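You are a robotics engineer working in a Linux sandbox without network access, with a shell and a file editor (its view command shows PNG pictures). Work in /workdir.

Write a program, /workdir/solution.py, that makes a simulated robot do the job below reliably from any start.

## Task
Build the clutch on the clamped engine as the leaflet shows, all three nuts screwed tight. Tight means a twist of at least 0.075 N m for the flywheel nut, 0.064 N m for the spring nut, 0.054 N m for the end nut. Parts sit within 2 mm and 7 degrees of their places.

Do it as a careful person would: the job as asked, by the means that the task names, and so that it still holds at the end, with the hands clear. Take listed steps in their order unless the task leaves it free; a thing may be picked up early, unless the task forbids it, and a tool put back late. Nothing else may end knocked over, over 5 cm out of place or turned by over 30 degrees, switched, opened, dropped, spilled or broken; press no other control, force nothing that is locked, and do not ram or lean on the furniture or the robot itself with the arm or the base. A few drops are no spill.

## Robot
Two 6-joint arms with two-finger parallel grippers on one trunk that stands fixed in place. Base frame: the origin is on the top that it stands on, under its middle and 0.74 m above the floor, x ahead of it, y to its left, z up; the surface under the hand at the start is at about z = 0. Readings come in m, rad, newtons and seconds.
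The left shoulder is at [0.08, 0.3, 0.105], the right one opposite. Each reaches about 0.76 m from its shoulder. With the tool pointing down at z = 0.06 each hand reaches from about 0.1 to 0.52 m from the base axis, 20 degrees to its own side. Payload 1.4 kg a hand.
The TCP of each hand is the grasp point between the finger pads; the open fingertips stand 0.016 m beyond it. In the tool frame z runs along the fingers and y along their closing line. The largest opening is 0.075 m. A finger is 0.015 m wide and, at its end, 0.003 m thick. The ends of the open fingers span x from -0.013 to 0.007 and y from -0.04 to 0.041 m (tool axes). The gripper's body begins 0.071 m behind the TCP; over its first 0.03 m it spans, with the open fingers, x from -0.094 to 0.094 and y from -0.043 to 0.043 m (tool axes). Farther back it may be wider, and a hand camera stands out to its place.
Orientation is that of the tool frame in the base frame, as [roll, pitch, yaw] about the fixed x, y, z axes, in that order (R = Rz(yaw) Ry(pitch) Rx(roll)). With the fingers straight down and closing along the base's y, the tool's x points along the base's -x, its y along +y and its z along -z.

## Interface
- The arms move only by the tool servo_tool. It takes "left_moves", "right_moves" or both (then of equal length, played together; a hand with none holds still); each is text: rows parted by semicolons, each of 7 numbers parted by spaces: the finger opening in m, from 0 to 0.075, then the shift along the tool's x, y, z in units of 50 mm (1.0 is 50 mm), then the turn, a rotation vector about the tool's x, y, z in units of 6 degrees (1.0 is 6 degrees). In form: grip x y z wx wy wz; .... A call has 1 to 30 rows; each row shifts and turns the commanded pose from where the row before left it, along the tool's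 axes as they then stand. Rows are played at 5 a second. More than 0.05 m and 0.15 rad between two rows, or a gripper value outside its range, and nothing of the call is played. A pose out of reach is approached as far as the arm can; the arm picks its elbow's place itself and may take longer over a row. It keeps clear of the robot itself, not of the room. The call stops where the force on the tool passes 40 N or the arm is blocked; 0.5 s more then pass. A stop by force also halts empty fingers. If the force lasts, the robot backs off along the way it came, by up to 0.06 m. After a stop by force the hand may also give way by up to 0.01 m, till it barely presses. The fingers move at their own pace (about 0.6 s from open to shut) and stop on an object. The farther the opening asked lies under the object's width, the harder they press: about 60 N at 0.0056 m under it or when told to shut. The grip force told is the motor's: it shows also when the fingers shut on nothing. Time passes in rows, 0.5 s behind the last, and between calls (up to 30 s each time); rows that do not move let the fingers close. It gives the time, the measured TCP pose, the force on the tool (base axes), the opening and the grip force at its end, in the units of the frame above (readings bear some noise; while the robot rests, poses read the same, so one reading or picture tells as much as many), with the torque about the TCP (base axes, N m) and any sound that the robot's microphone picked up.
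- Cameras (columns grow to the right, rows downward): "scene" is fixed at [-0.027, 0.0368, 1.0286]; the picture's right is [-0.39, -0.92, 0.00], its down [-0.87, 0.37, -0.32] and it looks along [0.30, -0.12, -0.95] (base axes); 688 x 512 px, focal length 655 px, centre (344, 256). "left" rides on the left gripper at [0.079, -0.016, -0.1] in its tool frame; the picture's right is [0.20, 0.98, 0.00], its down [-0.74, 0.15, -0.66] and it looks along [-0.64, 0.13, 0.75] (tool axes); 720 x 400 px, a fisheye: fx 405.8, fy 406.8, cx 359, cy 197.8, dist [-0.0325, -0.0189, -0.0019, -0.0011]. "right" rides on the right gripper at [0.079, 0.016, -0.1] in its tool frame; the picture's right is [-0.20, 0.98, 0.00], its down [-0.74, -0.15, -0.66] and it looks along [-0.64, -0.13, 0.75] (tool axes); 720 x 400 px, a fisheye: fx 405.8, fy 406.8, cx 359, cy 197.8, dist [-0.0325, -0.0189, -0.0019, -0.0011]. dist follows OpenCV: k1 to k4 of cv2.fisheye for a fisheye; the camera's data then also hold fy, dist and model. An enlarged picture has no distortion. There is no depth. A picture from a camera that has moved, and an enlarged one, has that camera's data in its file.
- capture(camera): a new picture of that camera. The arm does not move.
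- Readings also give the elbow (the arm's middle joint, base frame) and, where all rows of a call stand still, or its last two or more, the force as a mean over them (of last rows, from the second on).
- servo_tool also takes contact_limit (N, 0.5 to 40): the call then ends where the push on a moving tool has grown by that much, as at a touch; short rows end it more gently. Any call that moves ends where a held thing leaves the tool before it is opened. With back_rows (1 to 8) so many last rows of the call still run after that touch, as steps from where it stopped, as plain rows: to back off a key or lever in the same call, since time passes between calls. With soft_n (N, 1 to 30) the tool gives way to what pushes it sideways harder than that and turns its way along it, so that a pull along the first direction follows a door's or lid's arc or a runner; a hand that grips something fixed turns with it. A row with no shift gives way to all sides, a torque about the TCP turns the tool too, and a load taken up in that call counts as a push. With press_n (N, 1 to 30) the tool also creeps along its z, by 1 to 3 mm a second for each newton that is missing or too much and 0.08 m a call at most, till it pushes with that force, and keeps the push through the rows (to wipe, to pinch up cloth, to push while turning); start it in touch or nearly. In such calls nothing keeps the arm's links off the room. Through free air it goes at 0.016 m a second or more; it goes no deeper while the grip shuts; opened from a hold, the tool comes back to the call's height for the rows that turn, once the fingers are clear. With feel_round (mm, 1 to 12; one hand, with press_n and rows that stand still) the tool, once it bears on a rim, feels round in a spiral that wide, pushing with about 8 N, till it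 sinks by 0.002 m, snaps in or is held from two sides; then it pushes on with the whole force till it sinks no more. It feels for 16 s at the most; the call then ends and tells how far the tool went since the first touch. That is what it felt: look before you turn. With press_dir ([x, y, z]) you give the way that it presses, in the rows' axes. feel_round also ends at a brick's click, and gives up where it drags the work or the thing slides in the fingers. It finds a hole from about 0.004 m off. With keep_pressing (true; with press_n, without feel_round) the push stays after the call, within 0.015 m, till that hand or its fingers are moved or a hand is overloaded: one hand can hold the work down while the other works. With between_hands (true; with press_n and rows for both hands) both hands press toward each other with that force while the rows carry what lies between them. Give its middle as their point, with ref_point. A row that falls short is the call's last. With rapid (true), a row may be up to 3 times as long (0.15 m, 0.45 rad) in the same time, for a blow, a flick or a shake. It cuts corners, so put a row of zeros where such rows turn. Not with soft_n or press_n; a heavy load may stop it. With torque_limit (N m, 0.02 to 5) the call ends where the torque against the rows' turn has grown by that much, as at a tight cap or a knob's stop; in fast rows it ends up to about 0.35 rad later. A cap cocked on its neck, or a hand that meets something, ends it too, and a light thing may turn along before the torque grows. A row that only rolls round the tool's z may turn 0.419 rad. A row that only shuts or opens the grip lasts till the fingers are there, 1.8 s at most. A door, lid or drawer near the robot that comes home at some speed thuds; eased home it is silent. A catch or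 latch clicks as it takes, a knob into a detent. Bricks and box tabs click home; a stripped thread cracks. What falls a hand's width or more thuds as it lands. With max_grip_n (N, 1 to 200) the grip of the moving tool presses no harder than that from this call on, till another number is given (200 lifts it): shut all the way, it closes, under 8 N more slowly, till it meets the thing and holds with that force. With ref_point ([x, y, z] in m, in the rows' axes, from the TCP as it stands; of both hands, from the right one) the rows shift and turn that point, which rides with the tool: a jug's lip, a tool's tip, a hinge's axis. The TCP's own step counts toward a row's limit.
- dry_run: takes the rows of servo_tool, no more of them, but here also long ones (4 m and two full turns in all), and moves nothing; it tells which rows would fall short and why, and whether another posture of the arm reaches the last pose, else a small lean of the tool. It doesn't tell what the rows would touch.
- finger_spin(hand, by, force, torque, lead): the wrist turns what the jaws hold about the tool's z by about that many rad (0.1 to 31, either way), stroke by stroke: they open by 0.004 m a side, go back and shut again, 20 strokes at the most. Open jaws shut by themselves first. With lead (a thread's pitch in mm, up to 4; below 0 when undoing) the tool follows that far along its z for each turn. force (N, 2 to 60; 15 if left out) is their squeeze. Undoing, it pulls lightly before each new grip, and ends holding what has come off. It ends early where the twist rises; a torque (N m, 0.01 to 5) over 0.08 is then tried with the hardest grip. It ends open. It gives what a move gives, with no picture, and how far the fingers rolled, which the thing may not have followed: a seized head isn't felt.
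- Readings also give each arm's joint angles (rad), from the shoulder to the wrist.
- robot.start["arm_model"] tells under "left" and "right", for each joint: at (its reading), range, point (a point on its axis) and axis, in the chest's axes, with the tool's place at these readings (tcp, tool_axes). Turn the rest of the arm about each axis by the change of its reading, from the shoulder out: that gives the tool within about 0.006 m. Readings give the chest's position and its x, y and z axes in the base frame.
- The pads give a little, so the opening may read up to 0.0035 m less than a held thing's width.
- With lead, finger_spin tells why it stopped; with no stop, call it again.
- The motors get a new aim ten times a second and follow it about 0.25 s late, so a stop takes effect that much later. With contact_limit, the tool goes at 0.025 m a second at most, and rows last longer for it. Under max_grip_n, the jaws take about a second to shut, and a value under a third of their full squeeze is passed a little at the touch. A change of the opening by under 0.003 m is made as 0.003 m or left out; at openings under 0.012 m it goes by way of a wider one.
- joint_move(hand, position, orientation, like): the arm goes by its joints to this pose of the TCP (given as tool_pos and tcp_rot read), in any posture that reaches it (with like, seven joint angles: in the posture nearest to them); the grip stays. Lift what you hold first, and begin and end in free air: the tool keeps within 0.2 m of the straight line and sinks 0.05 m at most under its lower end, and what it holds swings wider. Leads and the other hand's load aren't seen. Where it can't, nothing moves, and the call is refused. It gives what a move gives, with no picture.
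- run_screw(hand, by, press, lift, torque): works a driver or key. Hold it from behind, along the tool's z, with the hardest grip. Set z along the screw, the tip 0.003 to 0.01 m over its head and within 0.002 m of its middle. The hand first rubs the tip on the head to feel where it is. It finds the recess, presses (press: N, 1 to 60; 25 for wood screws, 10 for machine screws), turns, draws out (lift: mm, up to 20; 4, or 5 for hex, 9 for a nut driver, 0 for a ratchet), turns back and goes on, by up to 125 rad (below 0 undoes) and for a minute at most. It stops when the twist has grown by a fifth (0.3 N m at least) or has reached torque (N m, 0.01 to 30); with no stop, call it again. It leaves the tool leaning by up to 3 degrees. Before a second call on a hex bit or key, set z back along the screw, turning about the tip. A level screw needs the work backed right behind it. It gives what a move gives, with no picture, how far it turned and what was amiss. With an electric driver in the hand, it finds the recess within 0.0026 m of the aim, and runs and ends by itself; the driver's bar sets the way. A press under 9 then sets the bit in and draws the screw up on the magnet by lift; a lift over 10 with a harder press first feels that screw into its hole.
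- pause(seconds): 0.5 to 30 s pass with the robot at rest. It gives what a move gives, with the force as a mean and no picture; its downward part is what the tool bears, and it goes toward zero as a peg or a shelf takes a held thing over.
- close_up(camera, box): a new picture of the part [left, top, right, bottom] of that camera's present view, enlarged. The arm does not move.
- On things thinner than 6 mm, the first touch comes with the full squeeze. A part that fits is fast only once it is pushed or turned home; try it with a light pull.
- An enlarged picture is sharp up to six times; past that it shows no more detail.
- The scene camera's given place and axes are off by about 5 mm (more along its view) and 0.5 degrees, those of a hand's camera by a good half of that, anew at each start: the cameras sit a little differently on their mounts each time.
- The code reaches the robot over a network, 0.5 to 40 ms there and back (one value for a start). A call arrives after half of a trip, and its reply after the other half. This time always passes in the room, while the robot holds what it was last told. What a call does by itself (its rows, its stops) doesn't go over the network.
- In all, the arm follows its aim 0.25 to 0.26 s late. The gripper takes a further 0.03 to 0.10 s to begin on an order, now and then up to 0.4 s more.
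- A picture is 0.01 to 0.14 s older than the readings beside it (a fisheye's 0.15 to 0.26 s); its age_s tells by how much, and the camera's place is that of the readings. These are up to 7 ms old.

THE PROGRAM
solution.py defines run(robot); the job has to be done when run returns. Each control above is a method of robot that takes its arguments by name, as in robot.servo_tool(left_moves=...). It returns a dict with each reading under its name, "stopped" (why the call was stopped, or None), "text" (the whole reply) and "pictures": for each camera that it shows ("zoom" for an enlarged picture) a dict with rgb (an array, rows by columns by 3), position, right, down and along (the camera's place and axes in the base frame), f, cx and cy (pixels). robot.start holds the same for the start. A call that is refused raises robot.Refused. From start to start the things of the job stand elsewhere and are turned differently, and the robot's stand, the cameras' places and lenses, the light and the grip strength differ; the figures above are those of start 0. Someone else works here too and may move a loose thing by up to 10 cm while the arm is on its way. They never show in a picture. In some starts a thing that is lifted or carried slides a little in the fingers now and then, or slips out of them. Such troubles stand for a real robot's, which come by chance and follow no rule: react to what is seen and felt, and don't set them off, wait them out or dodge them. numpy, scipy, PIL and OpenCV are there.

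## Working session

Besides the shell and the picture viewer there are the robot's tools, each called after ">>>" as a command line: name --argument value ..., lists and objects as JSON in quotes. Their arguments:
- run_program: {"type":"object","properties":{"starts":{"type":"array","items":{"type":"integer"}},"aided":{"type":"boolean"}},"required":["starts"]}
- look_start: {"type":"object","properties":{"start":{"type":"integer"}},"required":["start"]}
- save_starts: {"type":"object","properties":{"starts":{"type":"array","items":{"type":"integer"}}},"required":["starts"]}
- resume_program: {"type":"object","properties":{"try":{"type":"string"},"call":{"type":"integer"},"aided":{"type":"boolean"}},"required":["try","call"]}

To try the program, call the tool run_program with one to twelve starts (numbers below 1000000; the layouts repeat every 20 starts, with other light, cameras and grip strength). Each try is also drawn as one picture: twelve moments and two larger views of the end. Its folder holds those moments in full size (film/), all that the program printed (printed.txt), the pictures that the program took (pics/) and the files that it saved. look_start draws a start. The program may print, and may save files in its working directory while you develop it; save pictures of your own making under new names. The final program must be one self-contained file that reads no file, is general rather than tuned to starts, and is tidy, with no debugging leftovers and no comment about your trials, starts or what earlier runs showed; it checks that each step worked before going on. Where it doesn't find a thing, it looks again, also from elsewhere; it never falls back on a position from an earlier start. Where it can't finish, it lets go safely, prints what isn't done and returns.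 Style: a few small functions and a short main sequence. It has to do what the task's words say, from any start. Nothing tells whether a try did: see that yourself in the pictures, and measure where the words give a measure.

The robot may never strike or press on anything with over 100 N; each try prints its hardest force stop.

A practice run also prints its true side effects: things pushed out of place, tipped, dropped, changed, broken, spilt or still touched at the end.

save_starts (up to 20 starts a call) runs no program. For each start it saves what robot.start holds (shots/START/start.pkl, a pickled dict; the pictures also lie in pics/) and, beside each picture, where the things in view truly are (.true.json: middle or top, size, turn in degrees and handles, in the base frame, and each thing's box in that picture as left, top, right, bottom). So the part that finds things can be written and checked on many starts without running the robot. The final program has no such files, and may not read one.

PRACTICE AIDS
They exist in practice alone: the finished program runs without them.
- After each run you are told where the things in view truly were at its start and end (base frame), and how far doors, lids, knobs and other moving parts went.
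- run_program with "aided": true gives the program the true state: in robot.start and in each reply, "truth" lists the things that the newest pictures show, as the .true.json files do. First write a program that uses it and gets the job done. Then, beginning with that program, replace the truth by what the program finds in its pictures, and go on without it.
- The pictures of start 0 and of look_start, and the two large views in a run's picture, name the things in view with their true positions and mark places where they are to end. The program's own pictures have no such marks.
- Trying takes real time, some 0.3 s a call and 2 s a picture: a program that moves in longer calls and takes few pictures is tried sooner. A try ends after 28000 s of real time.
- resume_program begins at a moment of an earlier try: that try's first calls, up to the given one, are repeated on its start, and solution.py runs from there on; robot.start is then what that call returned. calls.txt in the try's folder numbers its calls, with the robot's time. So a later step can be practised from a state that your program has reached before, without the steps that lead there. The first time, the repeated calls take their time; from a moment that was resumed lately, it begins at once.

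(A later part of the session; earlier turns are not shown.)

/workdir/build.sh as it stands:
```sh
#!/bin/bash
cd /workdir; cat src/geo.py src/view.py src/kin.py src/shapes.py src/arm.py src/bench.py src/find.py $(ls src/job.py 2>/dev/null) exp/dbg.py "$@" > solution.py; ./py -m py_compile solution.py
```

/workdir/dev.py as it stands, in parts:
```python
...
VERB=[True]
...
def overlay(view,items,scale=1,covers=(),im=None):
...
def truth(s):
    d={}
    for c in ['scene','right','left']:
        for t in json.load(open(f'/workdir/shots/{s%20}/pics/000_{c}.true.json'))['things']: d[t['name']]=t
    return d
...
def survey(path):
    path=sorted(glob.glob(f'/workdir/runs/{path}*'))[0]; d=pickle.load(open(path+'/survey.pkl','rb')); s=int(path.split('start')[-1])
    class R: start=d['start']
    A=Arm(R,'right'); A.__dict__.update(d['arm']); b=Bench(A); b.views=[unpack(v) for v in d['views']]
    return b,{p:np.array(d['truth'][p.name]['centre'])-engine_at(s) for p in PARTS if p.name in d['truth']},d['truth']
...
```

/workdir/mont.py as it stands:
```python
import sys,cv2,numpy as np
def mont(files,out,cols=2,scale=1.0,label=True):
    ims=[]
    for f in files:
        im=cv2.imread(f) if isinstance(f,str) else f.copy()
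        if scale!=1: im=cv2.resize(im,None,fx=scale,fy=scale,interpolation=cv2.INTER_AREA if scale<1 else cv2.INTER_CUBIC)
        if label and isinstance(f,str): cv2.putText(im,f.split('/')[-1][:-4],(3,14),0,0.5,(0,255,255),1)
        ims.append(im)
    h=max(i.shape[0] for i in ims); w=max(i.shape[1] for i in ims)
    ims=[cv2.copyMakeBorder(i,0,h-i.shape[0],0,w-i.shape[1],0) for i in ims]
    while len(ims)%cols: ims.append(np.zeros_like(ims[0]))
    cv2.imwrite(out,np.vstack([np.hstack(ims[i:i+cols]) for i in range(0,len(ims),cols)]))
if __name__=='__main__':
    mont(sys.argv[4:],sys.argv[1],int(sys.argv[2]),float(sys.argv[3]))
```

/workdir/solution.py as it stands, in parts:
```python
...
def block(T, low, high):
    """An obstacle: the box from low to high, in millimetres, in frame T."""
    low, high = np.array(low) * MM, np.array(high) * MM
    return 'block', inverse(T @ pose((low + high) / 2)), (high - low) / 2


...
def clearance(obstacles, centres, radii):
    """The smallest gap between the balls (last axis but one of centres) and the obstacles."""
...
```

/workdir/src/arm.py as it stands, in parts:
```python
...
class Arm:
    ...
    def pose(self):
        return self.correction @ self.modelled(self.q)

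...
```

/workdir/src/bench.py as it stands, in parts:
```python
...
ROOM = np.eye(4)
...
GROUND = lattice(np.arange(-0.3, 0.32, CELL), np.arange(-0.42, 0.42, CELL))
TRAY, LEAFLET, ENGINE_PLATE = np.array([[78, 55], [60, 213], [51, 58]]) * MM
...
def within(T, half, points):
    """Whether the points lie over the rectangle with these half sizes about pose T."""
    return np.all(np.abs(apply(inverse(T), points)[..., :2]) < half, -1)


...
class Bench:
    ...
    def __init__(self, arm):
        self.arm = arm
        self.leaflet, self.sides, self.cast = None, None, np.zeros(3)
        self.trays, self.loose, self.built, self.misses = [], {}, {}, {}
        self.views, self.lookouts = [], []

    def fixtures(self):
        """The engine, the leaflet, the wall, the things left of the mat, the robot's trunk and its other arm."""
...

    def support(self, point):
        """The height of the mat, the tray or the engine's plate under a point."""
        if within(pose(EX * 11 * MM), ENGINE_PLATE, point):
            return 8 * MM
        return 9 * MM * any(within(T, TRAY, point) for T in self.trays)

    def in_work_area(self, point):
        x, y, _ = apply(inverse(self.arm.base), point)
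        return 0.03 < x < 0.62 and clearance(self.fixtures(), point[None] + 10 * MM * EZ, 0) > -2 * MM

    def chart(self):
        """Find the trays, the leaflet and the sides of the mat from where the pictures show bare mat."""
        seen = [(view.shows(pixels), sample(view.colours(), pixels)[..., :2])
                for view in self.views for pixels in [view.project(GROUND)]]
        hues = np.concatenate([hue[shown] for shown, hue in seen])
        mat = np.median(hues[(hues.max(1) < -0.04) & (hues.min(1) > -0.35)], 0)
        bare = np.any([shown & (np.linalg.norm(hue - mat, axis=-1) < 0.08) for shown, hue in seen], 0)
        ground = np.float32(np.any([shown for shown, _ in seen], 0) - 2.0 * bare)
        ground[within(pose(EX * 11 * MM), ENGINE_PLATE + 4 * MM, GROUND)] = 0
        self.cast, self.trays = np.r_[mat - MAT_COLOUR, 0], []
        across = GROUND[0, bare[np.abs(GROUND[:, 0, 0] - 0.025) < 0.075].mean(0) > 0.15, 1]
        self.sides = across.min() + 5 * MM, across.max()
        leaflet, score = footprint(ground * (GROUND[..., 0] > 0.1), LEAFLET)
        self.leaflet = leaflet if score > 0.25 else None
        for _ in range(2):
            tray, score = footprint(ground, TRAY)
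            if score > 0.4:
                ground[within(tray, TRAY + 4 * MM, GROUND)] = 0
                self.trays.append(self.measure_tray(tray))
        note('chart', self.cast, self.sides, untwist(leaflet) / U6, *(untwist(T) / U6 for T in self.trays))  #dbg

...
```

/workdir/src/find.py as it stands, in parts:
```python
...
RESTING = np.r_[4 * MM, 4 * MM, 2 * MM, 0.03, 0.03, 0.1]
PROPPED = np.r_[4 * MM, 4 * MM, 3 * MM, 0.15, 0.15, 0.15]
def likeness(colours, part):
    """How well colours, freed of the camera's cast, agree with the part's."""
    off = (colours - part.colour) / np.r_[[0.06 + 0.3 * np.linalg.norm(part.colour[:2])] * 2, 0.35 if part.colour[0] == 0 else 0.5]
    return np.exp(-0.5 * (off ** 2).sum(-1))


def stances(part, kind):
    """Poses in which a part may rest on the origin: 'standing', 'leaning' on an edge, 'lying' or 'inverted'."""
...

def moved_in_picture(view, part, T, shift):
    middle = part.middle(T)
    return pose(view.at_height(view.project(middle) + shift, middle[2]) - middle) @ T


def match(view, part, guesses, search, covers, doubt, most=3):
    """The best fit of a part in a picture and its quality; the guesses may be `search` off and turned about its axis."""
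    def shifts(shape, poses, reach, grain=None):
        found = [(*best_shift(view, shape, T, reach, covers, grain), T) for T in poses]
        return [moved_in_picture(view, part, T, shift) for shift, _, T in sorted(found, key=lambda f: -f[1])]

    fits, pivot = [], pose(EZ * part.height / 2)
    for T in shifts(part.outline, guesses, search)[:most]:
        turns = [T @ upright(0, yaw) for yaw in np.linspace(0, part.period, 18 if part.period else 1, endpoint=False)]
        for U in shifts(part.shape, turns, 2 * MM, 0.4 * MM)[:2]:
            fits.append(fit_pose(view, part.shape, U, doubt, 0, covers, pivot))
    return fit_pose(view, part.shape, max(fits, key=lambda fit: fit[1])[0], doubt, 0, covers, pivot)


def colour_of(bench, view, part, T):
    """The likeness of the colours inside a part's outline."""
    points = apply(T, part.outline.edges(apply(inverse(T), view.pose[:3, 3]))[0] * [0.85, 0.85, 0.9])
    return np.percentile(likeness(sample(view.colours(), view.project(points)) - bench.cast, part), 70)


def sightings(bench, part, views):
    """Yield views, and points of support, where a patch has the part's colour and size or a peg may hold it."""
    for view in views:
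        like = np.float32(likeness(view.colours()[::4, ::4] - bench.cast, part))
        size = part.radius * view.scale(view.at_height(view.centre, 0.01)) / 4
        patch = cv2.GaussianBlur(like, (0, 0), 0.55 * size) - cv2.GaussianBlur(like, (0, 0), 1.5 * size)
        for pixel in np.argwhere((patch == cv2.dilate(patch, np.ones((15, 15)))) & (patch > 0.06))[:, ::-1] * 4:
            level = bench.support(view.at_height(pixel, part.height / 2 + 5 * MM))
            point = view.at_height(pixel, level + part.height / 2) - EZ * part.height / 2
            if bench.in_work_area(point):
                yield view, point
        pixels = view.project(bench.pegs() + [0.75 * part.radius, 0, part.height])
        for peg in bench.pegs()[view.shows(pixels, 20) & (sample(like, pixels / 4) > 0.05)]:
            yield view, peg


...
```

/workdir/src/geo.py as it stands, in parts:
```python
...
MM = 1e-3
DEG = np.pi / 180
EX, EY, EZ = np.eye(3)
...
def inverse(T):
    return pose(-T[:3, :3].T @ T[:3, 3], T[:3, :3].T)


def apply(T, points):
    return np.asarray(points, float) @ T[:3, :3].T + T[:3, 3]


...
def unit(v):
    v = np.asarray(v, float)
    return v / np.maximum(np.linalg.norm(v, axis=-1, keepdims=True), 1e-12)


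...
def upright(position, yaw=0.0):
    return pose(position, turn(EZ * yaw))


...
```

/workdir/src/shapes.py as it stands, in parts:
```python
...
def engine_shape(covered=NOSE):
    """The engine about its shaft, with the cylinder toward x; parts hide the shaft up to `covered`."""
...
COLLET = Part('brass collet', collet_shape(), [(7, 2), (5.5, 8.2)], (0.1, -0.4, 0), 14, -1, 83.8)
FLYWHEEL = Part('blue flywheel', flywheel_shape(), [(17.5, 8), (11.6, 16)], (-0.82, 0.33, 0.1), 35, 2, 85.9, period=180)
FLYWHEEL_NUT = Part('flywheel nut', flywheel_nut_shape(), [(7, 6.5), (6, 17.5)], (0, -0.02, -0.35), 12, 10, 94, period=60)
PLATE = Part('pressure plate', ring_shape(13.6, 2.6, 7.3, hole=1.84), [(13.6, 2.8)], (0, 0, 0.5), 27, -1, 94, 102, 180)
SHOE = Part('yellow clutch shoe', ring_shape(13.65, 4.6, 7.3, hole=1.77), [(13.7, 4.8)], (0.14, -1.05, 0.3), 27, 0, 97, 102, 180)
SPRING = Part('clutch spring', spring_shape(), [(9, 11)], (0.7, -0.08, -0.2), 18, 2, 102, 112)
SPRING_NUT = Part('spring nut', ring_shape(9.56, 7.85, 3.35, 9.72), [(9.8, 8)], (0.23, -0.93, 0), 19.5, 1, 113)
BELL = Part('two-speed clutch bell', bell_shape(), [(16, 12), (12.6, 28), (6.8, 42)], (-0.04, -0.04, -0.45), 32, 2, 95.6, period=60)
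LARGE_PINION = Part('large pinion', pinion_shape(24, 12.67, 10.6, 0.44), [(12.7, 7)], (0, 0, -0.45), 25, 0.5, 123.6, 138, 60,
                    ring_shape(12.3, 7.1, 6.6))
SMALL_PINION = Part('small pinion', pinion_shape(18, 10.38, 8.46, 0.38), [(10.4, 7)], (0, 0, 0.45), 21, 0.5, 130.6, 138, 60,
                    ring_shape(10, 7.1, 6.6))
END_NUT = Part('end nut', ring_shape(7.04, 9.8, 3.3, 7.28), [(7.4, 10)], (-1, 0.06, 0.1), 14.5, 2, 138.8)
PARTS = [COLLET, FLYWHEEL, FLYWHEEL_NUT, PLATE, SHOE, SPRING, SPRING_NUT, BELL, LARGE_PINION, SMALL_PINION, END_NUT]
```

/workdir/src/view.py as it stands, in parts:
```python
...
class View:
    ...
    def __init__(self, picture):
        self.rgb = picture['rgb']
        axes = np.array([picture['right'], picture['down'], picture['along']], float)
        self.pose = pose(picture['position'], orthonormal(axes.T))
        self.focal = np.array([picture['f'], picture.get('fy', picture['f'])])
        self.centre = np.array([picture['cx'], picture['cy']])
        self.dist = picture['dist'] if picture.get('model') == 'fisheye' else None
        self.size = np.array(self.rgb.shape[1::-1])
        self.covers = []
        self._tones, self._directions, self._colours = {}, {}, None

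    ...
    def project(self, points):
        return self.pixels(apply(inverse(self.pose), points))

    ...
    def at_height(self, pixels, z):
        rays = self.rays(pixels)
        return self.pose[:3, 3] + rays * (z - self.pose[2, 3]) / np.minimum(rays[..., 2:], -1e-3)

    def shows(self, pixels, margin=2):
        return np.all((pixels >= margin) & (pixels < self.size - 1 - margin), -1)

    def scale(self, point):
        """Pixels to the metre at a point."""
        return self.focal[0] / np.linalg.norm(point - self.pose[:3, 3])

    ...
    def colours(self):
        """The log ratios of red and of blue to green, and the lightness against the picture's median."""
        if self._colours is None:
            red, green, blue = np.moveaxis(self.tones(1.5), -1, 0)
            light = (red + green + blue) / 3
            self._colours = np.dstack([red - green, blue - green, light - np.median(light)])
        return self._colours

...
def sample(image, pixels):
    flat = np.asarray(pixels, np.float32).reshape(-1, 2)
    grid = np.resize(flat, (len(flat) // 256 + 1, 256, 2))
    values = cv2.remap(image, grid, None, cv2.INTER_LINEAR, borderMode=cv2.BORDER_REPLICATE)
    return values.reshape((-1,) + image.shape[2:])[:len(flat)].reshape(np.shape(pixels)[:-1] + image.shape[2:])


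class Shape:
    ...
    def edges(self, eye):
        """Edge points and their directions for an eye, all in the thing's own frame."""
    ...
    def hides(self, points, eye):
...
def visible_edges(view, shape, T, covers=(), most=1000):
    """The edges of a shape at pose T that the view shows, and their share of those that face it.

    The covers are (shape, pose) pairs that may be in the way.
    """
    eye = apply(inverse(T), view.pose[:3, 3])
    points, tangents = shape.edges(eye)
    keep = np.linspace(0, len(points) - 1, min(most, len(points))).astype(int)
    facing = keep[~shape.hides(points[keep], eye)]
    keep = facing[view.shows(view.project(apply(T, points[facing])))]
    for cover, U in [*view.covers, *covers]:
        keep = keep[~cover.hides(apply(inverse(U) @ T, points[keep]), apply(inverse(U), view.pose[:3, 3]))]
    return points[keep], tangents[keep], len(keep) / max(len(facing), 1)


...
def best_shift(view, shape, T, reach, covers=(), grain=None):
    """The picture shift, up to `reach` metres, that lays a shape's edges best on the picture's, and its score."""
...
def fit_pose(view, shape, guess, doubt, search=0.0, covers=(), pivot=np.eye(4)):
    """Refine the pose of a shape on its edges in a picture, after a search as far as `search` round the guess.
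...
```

View /workdir/v/a.png

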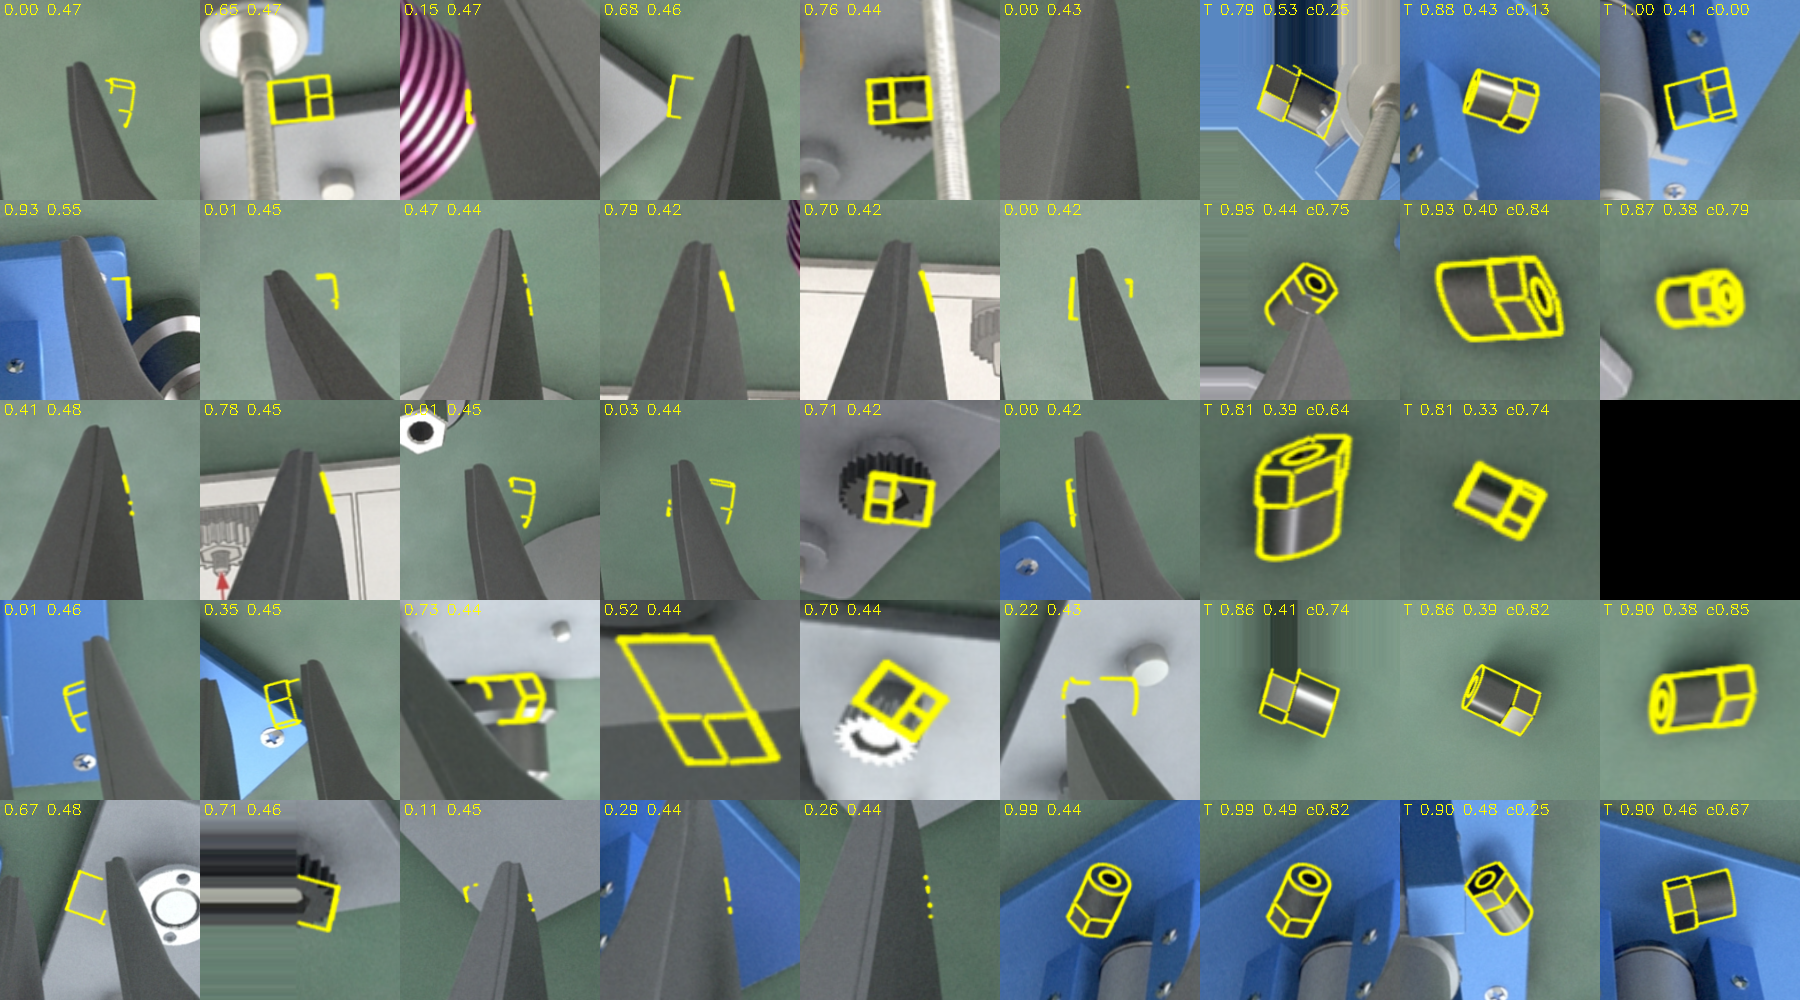

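```bash
cd /workdir && ./py - <<'E'
s=open('src/view.py').read()
s=s.replace('''    keep = facing[view.shows(view.project(apply(T, points[facing])))]
    for cover, U in [*view.covers, *covers]:
        keep = keep[~cover.hides(apply(inverse(U) @ T, points[keep]), apply(inverse(U), view.pose[:3, 3]))]
''','''    keep = facing[view.sees(apply(T, points[facing]), covers)]
''')
s=s.replace('''    def scale(self, point):''','''    def sees(self, points, covers=()):
        """Which points are in the picture and not behind a cover; covers are (shape, pose) pairs."""
        seen = self.shows(self.project(points))
        for cover, T in [*self.covers, *covers]:
            seen[seen] = ~cover.hides(apply(inverse(T), points[seen]), apply(inverse(T), self.pose[:3, 3]))
        return seen

    def scale(self, point):''')
s=s.replace('''    """The edges of a shape at pose T that the view shows, and their share of those that face it.

    The covers are (shape, pose) pairs that may be in the way.
    """''','''    """The edges of a shape at pose T that the view shows, and their share of those that face it."""''')
open('src/view.py','w').write(s)
s=open('src/find.py').read()
i=s.index('def sightings(')
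s=s[:i]+'''def sightings(bench, part, view):
    """Points of support where a patch of the picture has the part's colour and size, or a peg may hold the part."""
    like = np.float32(likeness(view.colours()[::4, ::4] - bench.cast, part))
    size = part.radius * view.scale(view.at_height(view.centre, 0.01)) / 4
    patch = cv2.GaussianBlur(like, (0, 0), 0.55 * size) - cv2.GaussianBlur(like, (0, 0), 1.5 * size)
    pixels = np.argwhere((patch == cv2.dilate(patch, np.ones((15, 15)))) & (patch > 0.05))[:, ::-1] * 4
    half, pegs = EZ * part.height / 2, bench.pegs()
    levels = np.array([bench.support(point) for point in view.at_height(pixels, half[2] + 5 * MM)])
    points = view.at_height(pixels, levels[:, None] + half[2]) - half
    off_pegs = np.linalg.norm(view.at_height(pixels, 0.017 + half[2])[:, None] - half - pegs, axis=-1).min(1, initial=1)
    points = np.r_[points[off_pegs > 9 * MM], pegs[sample(like, view.project(pegs + half * 2 + 0.75 * part.radius * EX) / 4) > 0.05]]
    return [point for point in points if bench.in_work_area(point)]


def search(bench, part, views, kinds):
    """The most likely pose of a part in the views, and a score for it."""
    covers = [(engine_shape(), ROOM), *((other.outline, T) for other, T in bench.loose.items() if other is not part)]
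    taken = [(other.middle(T), other.radius + 4 * MM) for other, T in bench.loose.items() if other is not part]
    taken += [(place, 12 * MM) for place in bench.misses.get(part, [])]
    rests, rough = [T for kind in kinds for T in stances(part, kind)], []
    for view in views:
        for point in sightings(bench, part, view):
            if any(np.linalg.norm((point - place)[:2]) < radius for place, radius in taken):
                continue
            if view.sees(part.middle(pose(point) @ rests[0])[None], covers)[0]:
                guesses = [pose(point) @ T for T in rests]
                T = by_score(view, part, part.outline, guesses[::2], 9 * MM, (), 1.2 * MM)[0]
                score = best_shift(view, part.outline, T, 0, covers, 1.2 * MM)[1]
                rough.append((score * (0.1 + colour_of(bench, view, part, T)) ** 0.4, view, guesses))
    found = [(ROOM, 0.0, 0, None)]
    for score, view, guesses in sorted(rough, key=lambda r: -r[0])[:8]:
        T, quality = match(view, part, guesses, 9 * MM, covers, RESTING if kinds == ['standing'] else PROPPED)
        found.append((T, quality * min(1, visible_edges(view, part.outline, T, covers, 100)[2] / 0.7), score, view))
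    return sorted(found, key=lambda f: -f[1] - f[2])[:6]
'''
s=s.replace('''def moved_in_picture(view, part, T, shift):
    middle = part.middle(T)
    return pose(view.at_height(view.project(middle) + shift, middle[2]) - middle) @ T
''','''def by_score(view, part, shape, guesses, reach, covers, grain=None):
    """The guesses, each moved to where the picture suits the shape best, in the order of their scores."""
    found = sorted(((*best_shift(view, shape, T, reach, covers, grain), T) for T in guesses), key=lambda f: -f[1])
    return [pose(view.at_height(view.project(part.middle(T)) + shift, part.middle(T)[2]) - part.middle(T)) @ T
            for shift, _, T in found]
''')
s=s.replace('''    def shifts(shape, poses, reach, grain=None):
        found = [(*best_shift(view, shape, T, reach, covers, grain), T) for T in poses]
        return [moved_in_picture(view, part, T, shift) for shift, _, T in sorted(found, key=lambda f: -f[1])]

''','').replace("shifts(part.outline, guesses, search)","by_score(view, part, part.outline, guesses, search, covers)").replace("shifts(part.shape, turns, 2 * MM, 0.4 * MM)","by_score(view, part, part.shape, turns, 2 * MM, covers, 0.4 * MM)")
open('src/find.py','w').write(s)
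E
cat > /tmp/f.py <<'E'
from dev import *
VERB[0]=False
for run in sys.argv[1:]:
    b,C,T=survey(run); t=time.time(); b.chart(); print(run,len(b.trays),round(time.time()-t,1))
    for p in [SHOE,SPRING_NUT,END_NUT,COLLET,FLYWHEEL,SPRING,PLATE,LARGE_PINION,SMALL_PINION,BELL,FLYWHEEL_NUT]:
        t=time.time(); n=sum(len(sightings(b,p,v)) for v in b.views)
        F=search(b,p,b.views,['lying'] if p is FLYWHEEL_NUT else ['standing'])
        if F[0][1]<0.7 and p in(BELL,FLYWHEEL): F=search(b,p,b.views,['leaning']); print('leaning')
        b.loose[p]=F[0][0]
        print(f'  {p.name[-12:]:12s} n={n:3d} {time.time()-t:.1f}s',*[f"({np.linalg.norm((p.middle(U)-C[p])[:2])*1000:.0f} q{q:.2f} s{s:.2f})" for U,q,s,v in F[:5]])
E
./py /tmp/f.py 024_start15 024_start8 024_start3 024_start12 > /tmp/o1 & ./py /tmp/f.py 024_start16 024_start19 024_start9 > /tmp/o2; wait; cat /tmp/o1 /tmp/o2
```

```text
024_start15 2 3.2
   clutch shoe n= 35 2.3s (1 q0.98 s0.84) (1 q0.98 s0.82) (2 q0.97 s0.78) (3 q0.93 s0.82) (3 q0.93 s0.79)
  spring nut   n= 43 1.1s (6 q0.84 s0.80) (12 q0.90 s0.72) (7 q0.84 s0.77) (6 q0.88 s0.70) (4 q0.61 s0.58)
  end nut      n=111 1.8s (6 q0.87 s0.70) (3 q0.83 s0.55) (332 q0.44 s0.27) (353 q0.40 s0.25) (346 q0.36 s0.27)
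  brass collet n=238 1.7s (2 q0.87 s0.53) (2 q0.86 s0.51) (7 q0.77 s0.39) (9 q0.81 s0.31) (50 q0.68 s0.28)
  lue flywheel n=120 2.6s (1 q0.88 s0.62) (2 q0.88 s0.56) (0 q0.88 s0.38) (2 q0.70 s0.26) (7 q0.31 s0.54)
  lutch spring n= 28 1.4s (2 q1.00 s0.72) (1 q0.99 s0.73) (1 q0.91 s0.65) (4 q0.89 s0.58) (1 q0.91 s0.51)
  essure plate n=314 4.7s (1 q0.93 s0.67) (2 q0.90 s0.51) (2 q0.75 s0.52) (278 q0.59 s0.37) (1 q0.58 s0.37)
  large pinion n=297 4.0s (6 q0.90 s0.74) (3 q0.90 s0.74) (3 q0.93 s0.71) (3 q0.93 s0.64) (9 q0.92 s0.65)
  small pinion n=367 5.4s (3 q0.99 s0.52) (3 q0.99 s0.46) (6 q0.85 s0.58) (3 q1.00 s0.37) (6 q0.91 s0.44)
   clutch bell n=481 7.2s (1 q0.85 s0.44) (1 q0.80 s0.38) (7 q0.55 s0.32) (173 q0.43 s0.25) (174 q0.38 s0.26)
  flywheel nut n=516 16.2s (71 q0.65 s0.46) (98 q0.66 s0.43) (304 q0.60 s0.43) (372 q0.59 s0.44) (94 q0.59 s0.44)
024_start8 2 2.9
   clutch shoe n= 23 1.8s (4 q0.94 s0.81) (4 q0.95 s0.79) (2 q0.94 s0.76) (2 q0.95 s0.74) (2 q0.94 s0.70)
  spring nut   n= 29 0.6s (5 q0.87 s0.81) (6 q0.88 s0.75) (8 q0.90 s0.68) (6 q0.51 s0.41) (14 q0.10 s0.12)
  end nut      n=161 1.5s (7 q0.94 s0.64) (9 q0.94 s0.60) (8 q0.93 s0.60) (6 q0.90 s0.55) (157 q0.38 s0.34)
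  brass collet n=255 2.0s (7 q0.82 s0.59) (12 q0.84 s0.57) (4 q0.80 s0.54) (6 q0.73 s0.50) (7 q0.83 s0.31)
  lue flywheel n=126 3.3s (2 q0.93 s0.63) (2 q0.88 s0.60) (2 q0.92 s0.45) (4 q0.96 s0.38) (2 q0.89 s0.45)
  lutch spring n= 14 0.7s (2 q0.71 s0.45) (2 q0.56 s0.41) (1 q0.21 s0.11) (115 q0.00 s0.00)
  essure plate n=283 5.0s (3 q0.94 s0.70) (6 q0.92 s0.62) (4 q0.91 s0.60) (6 q0.90 s0.54) (8 q0.87 s0.45)
  large pinion n=289 4.8s (3 q0.94 s0.70) (4 q0.92 s0.63) (8 q0.92 s0.57) (3 q0.95 s0.50) (379 q0.76 s0.39)
  small pinion n=348 5.4s (4 q0.87 s0.58) (3 q0.86 s0.58) (6 q0.76 s0.63) (3 q0.73 s0.60) (1 q0.71 s0.60)
leaning
   clutch bell n=511 17.7s (2 q0.90 s0.46) (5 q0.90 s0.41) (2 q0.93 s0.35) (5 q0.91 s0.36) (3 q0.87 s0.40)
  flywheel nut n=475 14.0s (4 q0.93 s0.39) (313 q0.80 s0.39) (218 q0.65 s0.41) (256 q0.61 s0.39) (271 q0.57 s0.39)
024_start3 2 2.5
   clutch shoe n= 22 1.6s (1 q0.98 s0.88) (3 q0.97 s0.86) (1 q0.98 s0.85) (2 q0.99 s0.80) (3 q0.98 s0.81)
  spring nut   n= 28 0.6s (12 q0.89 s0.71) (7 q0.80 s0.78) (9 q0.92 s0.67) (10 q0.90 s0.67) (11 q0.89 s0.56)
  end nut      n=139 1.4s (3 q0.95 s0.68) (3 q0.95 s0.61) (4 q0.83 s0.71) (6 q0.87 s0.67) (3 q0.91 s0.53)
  brass collet n=235 2.3s (2 q0.86 s0.49) (4 q0.80 s0.46) (4 q0.81 s0.44) (51 q0.73 s0.34) (379 q0.71 s0.27)
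  lue flywheel n=109 3.2s (1 q0.96 s0.60) (2 q0.96 s0.57) (1 q0.97 s0.54) (2 q0.93 s0.57) (1 q0.92 s0.44)
  lutch spring n= 24 1.6s (3 q0.97 s0.76) (3 q0.97 s0.76) (2 q0.99 s0.66) (2 q0.95 s0.69) (4 q0.93 s0.68)
  essure plate n=301 5.4s (1 q0.97 s0.65) (2 q0.94 s0.62) (1 q0.96 s0.59) (155 q0.53 s0.46) (158 q0.52 s0.41)
  large pinion n=285 3.8s (5 q0.88 s0.74) (11 q0.91 s0.71) (6 q0.89 s0.71) (1 q0.88 s0.70) (9 q0.90 s0.56)
  small pinion n=344 5.0s (2 q1.00 s0.55) (3 q1.00 s0.55) (5 q1.00 s0.54) (3 q1.00 s0.50) (3 q0.94 s0.55)
   clutch bell n=521 6.8s (2 q0.89 s0.52) (1 q0.91 s0.49) (3 q0.91 s0.46) (232 q0.46 s0.28) (341 q0.47 s0.21)
  flywheel nut n=493 13.9s (3 q0.90 s0.38) (202 q0.55 s0.40) (860 q0.61 s0.31) (176 q0.58 s0.33) (90 q0.52 s0.36)
024_start12 2 2.6
   clutch shoe n= 22 1.7s (3 q0.97 s0.80) (1 q0.95 s0.73) (2 q0.96 s0.72) (1 q0.96 s0.67) (2 q0.93 s0.66)
  spring nut   n= 32 0.9s (10 q0.92 s0.75) (6 q0.82 s0.83) (9 q0.85 s0.74) (9 q0.86 s0.69) (10 q0.88 s0.63)
  end nut      n=111 1.2s (5 q0.93 s0.64) (5 q0.91 s0.64) (6 q0.78 s0.70) (3 q0.78 s0.68) (4 q0.70 s0.57)
  brass collet n=209 1.8s (5 q0.94 s0.68) (4 q0.88 s0.52) (3 q0.93 s0.44) (2 q0.85 s0.46) (4 q0.81 s0.49)
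  lue flywheel n=114 3.2s (3 q0.92 s0.68) (2 q0.88 s0.71) (1 q0.96 s0.61) (2 q0.89 s0.47) (2 q0.84 s0.51)
  lutch spring n= 39 1.6s (4 q1.00 s0.76) (3 q0.92 s0.71) (4 q0.95 s0.68) (2 q0.95 s0.67) (3 q0.94 s0.64)
  essure plate n=359 5.6s (2 q0.95 s0.58) (2 q0.83 s0.70) (3 q0.90 s0.59) (3 q0.89 s0.49) (190 q0.68 s0.39)
  large pinion n=318 4.4s (4 q0.85 s0.82) (1 q0.93 s0.74) (2 q0.90 s0.72) (1 q0.87 s0.75) (3 q0.89 s0.70)
  small pinion n=408 5.1s (2 q1.00 s0.60) (7 q0.99 s0.60) (5 q0.99 s0.57) (7 q0.99 s0.55) (4 q0.99 s0.55)
   clutch bell n=548 6.5s (4 q0.92 s0.45) (2 q0.87 s0.47) (3 q0.88 s0.46) (4 q0.88 s0.41) (5 q0.88 s0.41)
  flywheel nut n=542 15.3s (4 q0.99 s0.47) (4 q0.93 s0.43) (4 q0.90 s0.41) (1 q0.83 s0.38) (3 q0.82 s0.37)
024_start16 2 3.7
   clutch shoe n= 21 2.2s (1 q0.98 s0.78) (1 q0.98 s0.72) (3 q0.93 s0.75) (2 q0.97 s0.71) (1 q0.85 s0.63)
  spring nut   n= 26 1.1s (8 q0.92 s0.75) (8 q0.93 s0.73) (9 q0.91 s0.75) (414 q0.44 s0.25) (413 q0.40 s0.19)
  end nut      n=186 1.6s (5 q0.96 s0.79) (5 q0.97 s0.67) (7 q0.96 s0.67) (7 q0.95 s0.65) (5 q0.97 s0.62)
  brass collet n=277 2.0s (7 q0.85 s0.54) (6 q0.83 s0.52) (3 q0.85 s0.43) (410 q0.73 s0.28) (416 q0.70 s0.28)
  lue flywheel n=133 3.2s (4 q0.98 s0.57) (5 q0.93 s0.51) (2 q0.85 s0.56) (2 q0.87 s0.27) (4 q0.66 s0.37)
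  lutch spring n= 24 1.0s (2 q0.98 s0.67) (2 q0.94 s0.69) (3 q0.79 s0.59) (2 q0.43 s0.30) (121 q0.00 s0.00)
  essure plate n=261 4.7s (5 q0.99 s0.71) (3 q0.95 s0.68) (5 q0.93 s0.69) (3 q0.92 s0.69) (8 q0.88 s0.56)
  large pinion n=269 4.2s (0 q0.94 s0.73) (3 q0.92 s0.74) (2 q0.95 s0.70) (9 q0.94 s0.71) (4 q0.94 s0.65)
  small pinion n=314 5.5s (11 q0.98 s0.60) (4 q0.82 s0.61) (2 q0.87 s0.56) (6 q0.94 s0.48) (2 q0.83 s0.54)
   clutch bell n=512 7.9s (2 q0.89 s0.45) (3 q0.92 s0.36) (286 q0.49 s0.26) (297 q0.48 s0.20) (287 q0.37 s0.23)
  flywheel nut n=434 15.0s (331 q0.83 s0.43) (259 q0.71 s0.45) (334 q0.77 s0.38) (326 q0.70 s0.42) (239 q0.61 s0.43)
024_start19 2 2.9
   clutch shoe n= 21 1.8s (2 q0.96 s0.85) (1 q0.94 s0.78) (2 q0.92 s0.79) (2 q0.92 s0.79) (1 q0.94 s0.76)
  spring nut   n= 36 1.0s (11 q0.93 s0.72) (12 q0.92 s0.67) (10 q0.90 s0.69) (6 q0.86 s0.71) (5 q0.74 s0.76)
  end nut      n=148 1.3s (6 q0.94 s0.68) (1 q0.84 s0.75) (5 q0.91 s0.65) (3 q0.84 s0.69) (1 q0.86 s0.58)
  brass collet n=243 1.8s (2 q0.90 s0.59) (1 q0.92 s0.43) (5 q0.85 s0.48) (2 q0.86 s0.47) (2 q0.84 s0.46)
  lue flywheel n=115 3.1s (2 q0.92 s0.62) (2 q0.92 s0.61) (1 q0.90 s0.42) (2 q0.86 s0.40) (2 q0.91 s0.31)
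  lutch spring n= 23 1.5s (1 q1.00 s0.81) (1 q1.00 s0.76) (2 q0.98 s0.72) (1 q0.92 s0.65) (1 q0.85 s0.65)
  essure plate n=329 5.2s (3 q0.93 s0.71) (1 q0.95 s0.63) (2 q0.89 s0.50) (2 q0.95 s0.42) (1 q0.70 s0.41)
  large pinion n=316 4.8s (4 q0.93 s0.62) (4 q0.90 s0.63) (3 q0.81 s0.71) (10 q0.89 s0.63) (3 q0.81 s0.71)
  small pinion n=386 5.2s (5 q0.96 s0.63) (9 q0.96 s0.58) (2 q0.90 s0.60) (3 q0.98 s0.50) (1 q0.88 s0.56)
   clutch bell n=543 6.2s (4 q0.86 s0.29) (5 q0.60 s0.28) (103 q0.42 s0.24) (19 q0.41 s0.24) (224 q0.36 s0.25)
  flywheel nut n=533 14.9s (2 q0.91 s0.37) (3 q0.86 s0.38) (2 q0.85 s0.37) (220 q0.67 s0.48) (193 q0.71 s0.36)
024_start9 2 2.7
   clutch shoe n= 22 1.6s (2 q0.97 s0.74) (0 q0.96 s0.75) (2 q0.88 s0.79) (2 q0.94 s0.68) (56 q0.43 s0.43)
  spring nut   n= 24 0.6s (8 q0.90 s0.74) (5 q0.90 s0.72) (7 q0.95 s0.67) (10 q0.95 s0.66) (10 q0.95 s0.61)
  end nut      n=205 1.3s (3 q0.94 s0.68) (7 q0.94 s0.61) (3 q0.93 s0.56) (778 q0.68 s0.23) (226 q0.50 s0.27)
  brass collet n=260 1.6s (2 q0.89 s0.42) (4 q0.86 s0.42) (3 q0.84 s0.40) (329 q0.83 s0.28) (328 q0.83 s0.25)
  lue flywheel n=128 2.7s (3 q0.98 s0.65) (3 q0.99 s0.62) (1 q0.95 s0.57) (4 q0.35 s0.24) (68 q0.31 s0.21)
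  lutch spring n= 22 1.1s (3 q1.00 s0.74) (3 q0.92 s0.70) (2 q0.87 s0.63) (2 q0.82 s0.64) (2 q0.51 s0.36)
  essure plate n=232 4.3s (3 q0.92 s0.73) (3 q0.94 s0.59) (3 q0.96 s0.43) (93 q0.64 s0.41) (112 q0.47 s0.42)
  large pinion n=245 4.1s (3 q0.96 s0.77) (2 q0.96 s0.72) (0 q0.96 s0.71) (3 q0.82 s0.75) (3 q0.78 s0.67)
  small pinion n=262 4.7s (3 q1.00 s0.55) (4 q1.00 s0.50) (2 q0.91 s0.57) (6 q0.91 s0.56) (2 q0.92 s0.53)
   clutch bell n=480 6.1s (3 q0.90 s0.48) (3 q0.83 s0.50) (4 q0.77 s0.26) (270 q0.45 s0.25) (267 q0.37 s0.26)
  flywheel nut n=414 14.0s (840 q0.98 s0.49) (2 q0.93 s0.37) (3 q0.78 s0.34) (282 q0.54 s0.32) (77 q0.49 s0.36)
```

```bash
cd /workdir && cat > /tmp/f2.py <<'E'
from dev import *
VERB[0]=False
ims=[]
def crop(v,p,U,txt):
    im=overlay(v,[(p.shape,U)]); c=v.project(p.middle(U)); r=int(0.03*v.scale(U[:3,3])); 
    im=cv2.resize(cv2.getRectSubPix(im,(2*r,2*r),tuple(map(float,c))),(200,200)); cv2.putText(im,txt,(3,14),0,0.5,(0,255,255),1); return im
for run in sys.argv[1:]:
    b,C,T=survey(run); b.chart(); p=FLYWHEEL_NUT
    for o in PARTS:
        if o is not p: b.loose[o]=upright(C[o]-EZ*o.height/2)
    for U,q,s,v in search(b,p,b.views,['lying']): ims.append(crop(v,p,U,f'{q:.2f} {s:.2f} {U[0,3]*1000:.0f} {U[1,3]*1000:.0f}'))
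    for U,q,s,v in search(b,SPRING_NUT,b.views,['standing'])[:2]: ims.append(crop(v,SPRING_NUT,U,f'{q:.2f} {s:.2f} z{U[2,3]*1000:.0f}'))
mont(ims,'v/a.png',8)
E
./py /tmp/f2.py 024_start15 024_start8 024_start16 024_start9
```

```text
(no output)
```

View /workdir/v/a.png

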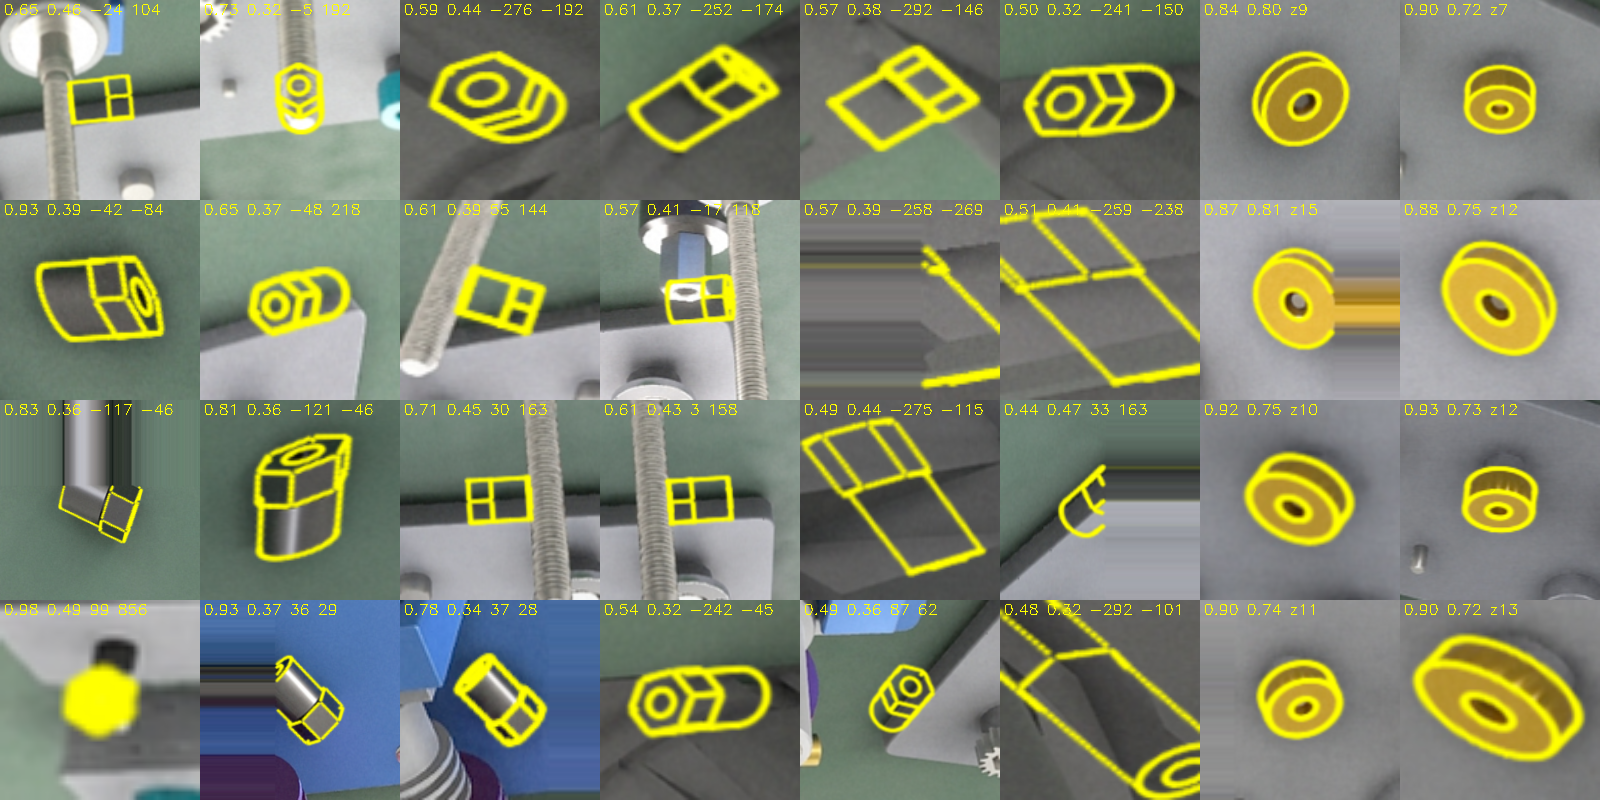

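```bash
cd /workdir && cat > /tmp/s.py <<'E'
from dev import *
VERB[0]=False
R={p:[] for p in PARTS}
for run in sys.argv[1:]:
    b,C,T=survey(run); b.chart(); cov=[(engine_shape(),ROOM)]
    for v in b.views:
        for p in PARTS:
            t=T[p.name]
            if t['tilt']>2: continue
            P=upright([*C[p][:2],t['foot_top_z'][0]],t['yaw']*DEG)
            if visible_edges(v,p.outline,P,cov,100)[2]<0.97 or unit(v.pose[:3,3]-P[:3,3])[2]<0.65: continue
            U,q=match(v,p,[P],7*MM,cov,np.r_[[15*MM]*3,0.01,0.01,0.1],1)
            U,q=fit_pose(v,p.shape,U,np.r_[[15*MM]*3,0.01,0.01,0.1],0,cov,pose(EZ*p.height/2))
            d=lambda X:np.linalg.norm(p.middle(X)-v.pose[:3,3])
            if q>0.8: R[p].append(d(U)/d(P))
for p in PARTS:
    if R[p]: print(p.name,len(R[p]),np.percentile(R[p],[25,50,75])*100-100)
E
./py /tmp/s.py 024_start15 024_start8 024_start3 024_start12 > /tmp/o1 & ./py /tmp/s.py 024_start16 024_start19 024_start9 > /tmp/o2; wait; cat /tmp/o1 /tmp/o2; ./py -c "
from dev import *
for n,t in truth(0).items(): print(n,t['size'],t['foot_top_z'])"
```

```text
brass collet 9 [0.83 1.64 1.81]
blue flywheel 11 [-0.45 -0.05  0.15]
pressure plate 9 [0.38 0.79 1.87]
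yellow clutch shoe 14 [-0.11  0.04  0.38]
clutch spring 9 [0.05 0.14 0.27]
spring nut 10 [2.68 3.51 4.1 ]
two-speed clutch bell 7 [-0.01  0.52  0.6 ]
large pinion 7 [0.12 0.58 1.82]
small pinion 8 [1.49 1.68 2.46]
end nut 9 [2.22 2.45 3.48]
brass collet 11 [0.33 0.74 1.49]
blue flywheel 6 [-0.2   0.07  0.44]
pressure plate 7 [0.15 0.38 0.58]
yellow clutch shoe 8 [-0.17 -0.03  0.17]
clutch spring 7 [0.04 0.52 0.65]
spring nut 5 [3.25 3.66 3.77]
two-speed clutch bell 4 [0.13 0.23 0.42]
large pinion 3 [2.19 2.42 2.59]
small pinion 6 [0.68 1.89 1.91]
end nut 10 [1.07 1.9  2.82]
brass collet [0.014, 0.014, 0.008] [0.017, 0.025]
blue flywheel [0.036, 0.036, 0.017] [0.0, 0.017]
pressure plate [0.027, 0.027, 0.003] [0.017, 0.02]
yellow clutch shoe [0.027, 0.027, 0.005] [0.017, 0.022]
clutch spring [0.018, 0.018, 0.011] [0.0, 0.011]
two-speed clutch bell [0.032, 0.032, 0.042] [0.0, 0.042]
large pinion [0.025, 0.025, 0.007] [0.017, 0.024]
small pinion [0.021, 0.021, 0.007] [0.017, 0.024]
flywheel nut [0.014, 0.014, 0.018] [-0.002, 0.016]
spring nut [0.02, 0.02, 0.008] [0.017, 0.025]
end nut [0.015, 0.015, 0.01] [0.017, 0.027]
short coil spring [0.023, 0.023, 0.045] [0.009, 0.054]
thin spring collar [0.025, 0.025, 0.008] [0.009, 0.017]
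thick spring collar [0.025, 0.025, 0.013] [0.009, 0.022]
long coil spring [0.023, 0.023, 0.05] [0.009, 0.059]
spring cup [0.025, 0.025, 0.012] [0.009, 0.021]
```

```bash
cd /workdir && ./py - <<'E'
s=open('src/find.py').read()
i=s.index('def colour_of(')
s=s[:i]+'''def patches(bench, part, view):
    """A picture, a quarter the size, of how much a patch of the part's colour and size stands out."""
    like = np.float32(likeness(view.colours()[::4, ::4] - bench.cast, part))
    size = part.radius * view.scale(view.at_height(view.centre, 0.01)) / 4
    return cv2.GaussianBlur(like, (0, 0), 0.55 * size) - cv2.GaussianBlur(like, (0, 0), 1.5 * size)


def sightings(bench, part, views):
    """Points of support, each with a weight, where the views agree on a patch like the part, and the pegs."""
    points = GROUND[::2, ::2] + EZ * bench.support(GROUND[::2, ::2])[..., None]
    total, count = np.zeros((2, *points.shape[:2]))
    for view in views:
        if view.ground is None:
            view.ground = (unit(view.pose[:3, 3] - points)[..., 2] > 0.45) & bench.in_work_area(points)
            view.ground[view.ground] = view.sees(points[view.ground] + 6 * MM * EZ, [(engine_shape(), ROOM)])
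        pixels = view.project(points[view.ground] + EZ * min(part.height / 2, part.radius))
        total[view.ground] += sample(patches(bench, part, view), pixels / 4)
        count += view.ground
    score = total / (count + 0.5)
    peaks = (score == cv2.dilate(score, np.ones((7, 7)))) & (score > 0.02)
    return [*bench.pegs(), *points[peaks][np.argsort(-score[peaks])[:14]]]


def colour_of(bench, view, part, T):
    """The likeness of the colours inside a part's outline."""
    points = apply(T, part.outline.edges(apply(inverse(T), view.pose[:3, 3]))[0] * [0.8, 0.8, 0.9])
    return np.percentile(likeness(sample(view.colours(), view.project(points)) - bench.cast, part), 70)


def search(bench, part, views, kinds):
    """The most likely pose of a part in the views, and a score for it."""
    others = [(other, T) for other, T in bench.loose.items() if other is not part]
    covers = [(engine_shape(), ROOM), *((other.outline, T) for other, T in others)]
    taken = [(other.middle(T), other.radius + 4 * MM) for other, T in others] + [(p, 12 * MM) for p in bench.misses[part]]
    rests, rough = [T for kind in kinds for T in stances(part, kind)], []
    for point in sightings(bench, part, views):
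        if all(np.linalg.norm((point - place)[:2]) > radius for place, radius in taken):
            guesses, middle = [pose(point) @ T for T in rests], part.middle(pose(point) @ rests[0])
            near = [view for view in views if view.shows(view.project(middle), 20) and view.sees(middle[None], covers)[0]]
            for view in sorted(near, key=lambda view: -unit(view.pose[:3, 3] - middle)[2])[:3]:
                T = by_score(view, part, part.outline, guesses[::2], 8 * MM, (), 1.2 * MM)[0]
                tint = (0.05 + colour_of(bench, view, part, T)) ** 0.3
                rough.append((best_shift(view, part.outline, T, 0, covers, 1.2 * MM)[1] * tint, view, guesses))
    found = [(ROOM, 0.0, 0, None)]
    for score, view, guesses in sorted(rough, key=lambda r: -r[0])[:8]:
        T, quality = match(view, part, guesses, 8 * MM, covers, RESTING if kinds == ['standing'] else PROPPED)
        found.append((T, quality * min(1, visible_edges(view, part.outline, T, covers, 100)[2] / 0.6), score, view))
    return sorted(found, key=lambda f: -f[1] - f[2])[:6]
'''
s=s.replace("Points of support, each with a weight, where the views agree on a patch like the part, and the pegs.","The pegs, and the points of support where the views agree on a patch like the part.")
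open('src/find.py','w').write(s)
s=open('src/view.py').read()
s=s.replace("self.covers = []\n        self._tones","self.covers, self.ground = [], None\n        self._tones")
open('src/view.py','w').write(s)
s=open('src/bench.py').read()
i=s.index('    def support('); j=s.index('    def chart(')
s=s[:i]+'''    def support(self, points):
        """The height of the mat, the tray or the engine's plate under the points."""
        tops = [9 * MM * within(T, TRAY, points) for T in self.trays]
        return np.max([8 * MM * within(pose(EX * 11 * MM), ENGINE_PLATE, points), *tops], 0)

    def in_work_area(self, points):
        base = self.arm.base
        x, y, _ = np.moveaxis(apply(inverse(base), points), -1, 0)
        free = clearance([*self.fixtures(), block(base, [0, -400, 0], [105, -200, 100])], points[..., None, :] + 10 * MM * EZ, 0)
        return (x > 0.03) & (np.hypot(x - 0.06, y + 0.3) < 0.68) & (free > 0)

'''+s[j:]
s=s.replace("self.trays, self.loose, self.built, self.misses = [], {}, {}, {}","self.trays, self.loose, self.built, self.misses = [], {}, {}, {part: [] for part in PARTS}")
open('src/bench.py','w').write(s)
E
sed -i 's/n=sum(len(sightings(b,p,v)) for v in b.views)/n=0/' /tmp/f.py
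./py /tmp/f.py 024_start15 024_start8 024_start3 024_start12 > /tmp/o1 & ./py /tmp/f.py 024_start16 024_start19 024_start9 > /tmp/o2; wait; cat /tmp/o1 /tmp/o2 | cut -c1-100
```

```text
Shell command timed out.
Tool interaction exceeded 880.0 seconds.
```

```bash

```

```text
(no output)
```

```bash
cd /workdir; ps aux --sort=-%cpu | head -5 | cut -c1-160; cat /tmp/o1 /tmp/o2 | cut -c1-100 | head -60; grep -n "def patches\|def sightings" src/find.py; grep -n "view.ground\|self.ground" src/*.py | head; free -m
```

```text
USER       PID %CPU %MEM    VSZ   RSS TTY      STAT START   TIME COMMAND
root        51  7.2  0.0      0     0 ?        S    00:59  11:40 [kswapd0]
root         1  0.3  0.3  66944 12728 ?        S<Ll 00:59   0:31 /process_api --firecracker-init --addr 0.0.0.0:2024 --max-ws-buffer-size 32768 --block-local-co
root       353  0.1  0.0      0     0 ?        I<   00:59   0:15 [kworker/1:1H-kblockd]
40:def patches(bench, part, view):
47:def sightings(bench, part, views):
src/find.py:52:        if view.ground is None:
src/find.py:53:            view.ground = (unit(view.pose[:3, 3] - points)[..., 2] > 0.45) & bench.in_work_area(points)
src/find.py:54:            view.ground[view.ground] = view.sees(points[view.ground] + 6 * MM * EZ, [(engine_shape(), ROOM)])
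src/find.py:55:        pixels = view.project(points[view.ground] + EZ * min(part.height / 2, part.radius))
src/find.py:56:        total[view.ground] += sample(patches(bench, part, view), pixels / 4)
src/find.py:57:        count += view.ground
src/view.py:16:        self.covers, self.ground = [], None
               total        used        free      shared  buff/cache   available
Mem:            3984         270        3807          13          61        3714
Swap:              0           0           0
```

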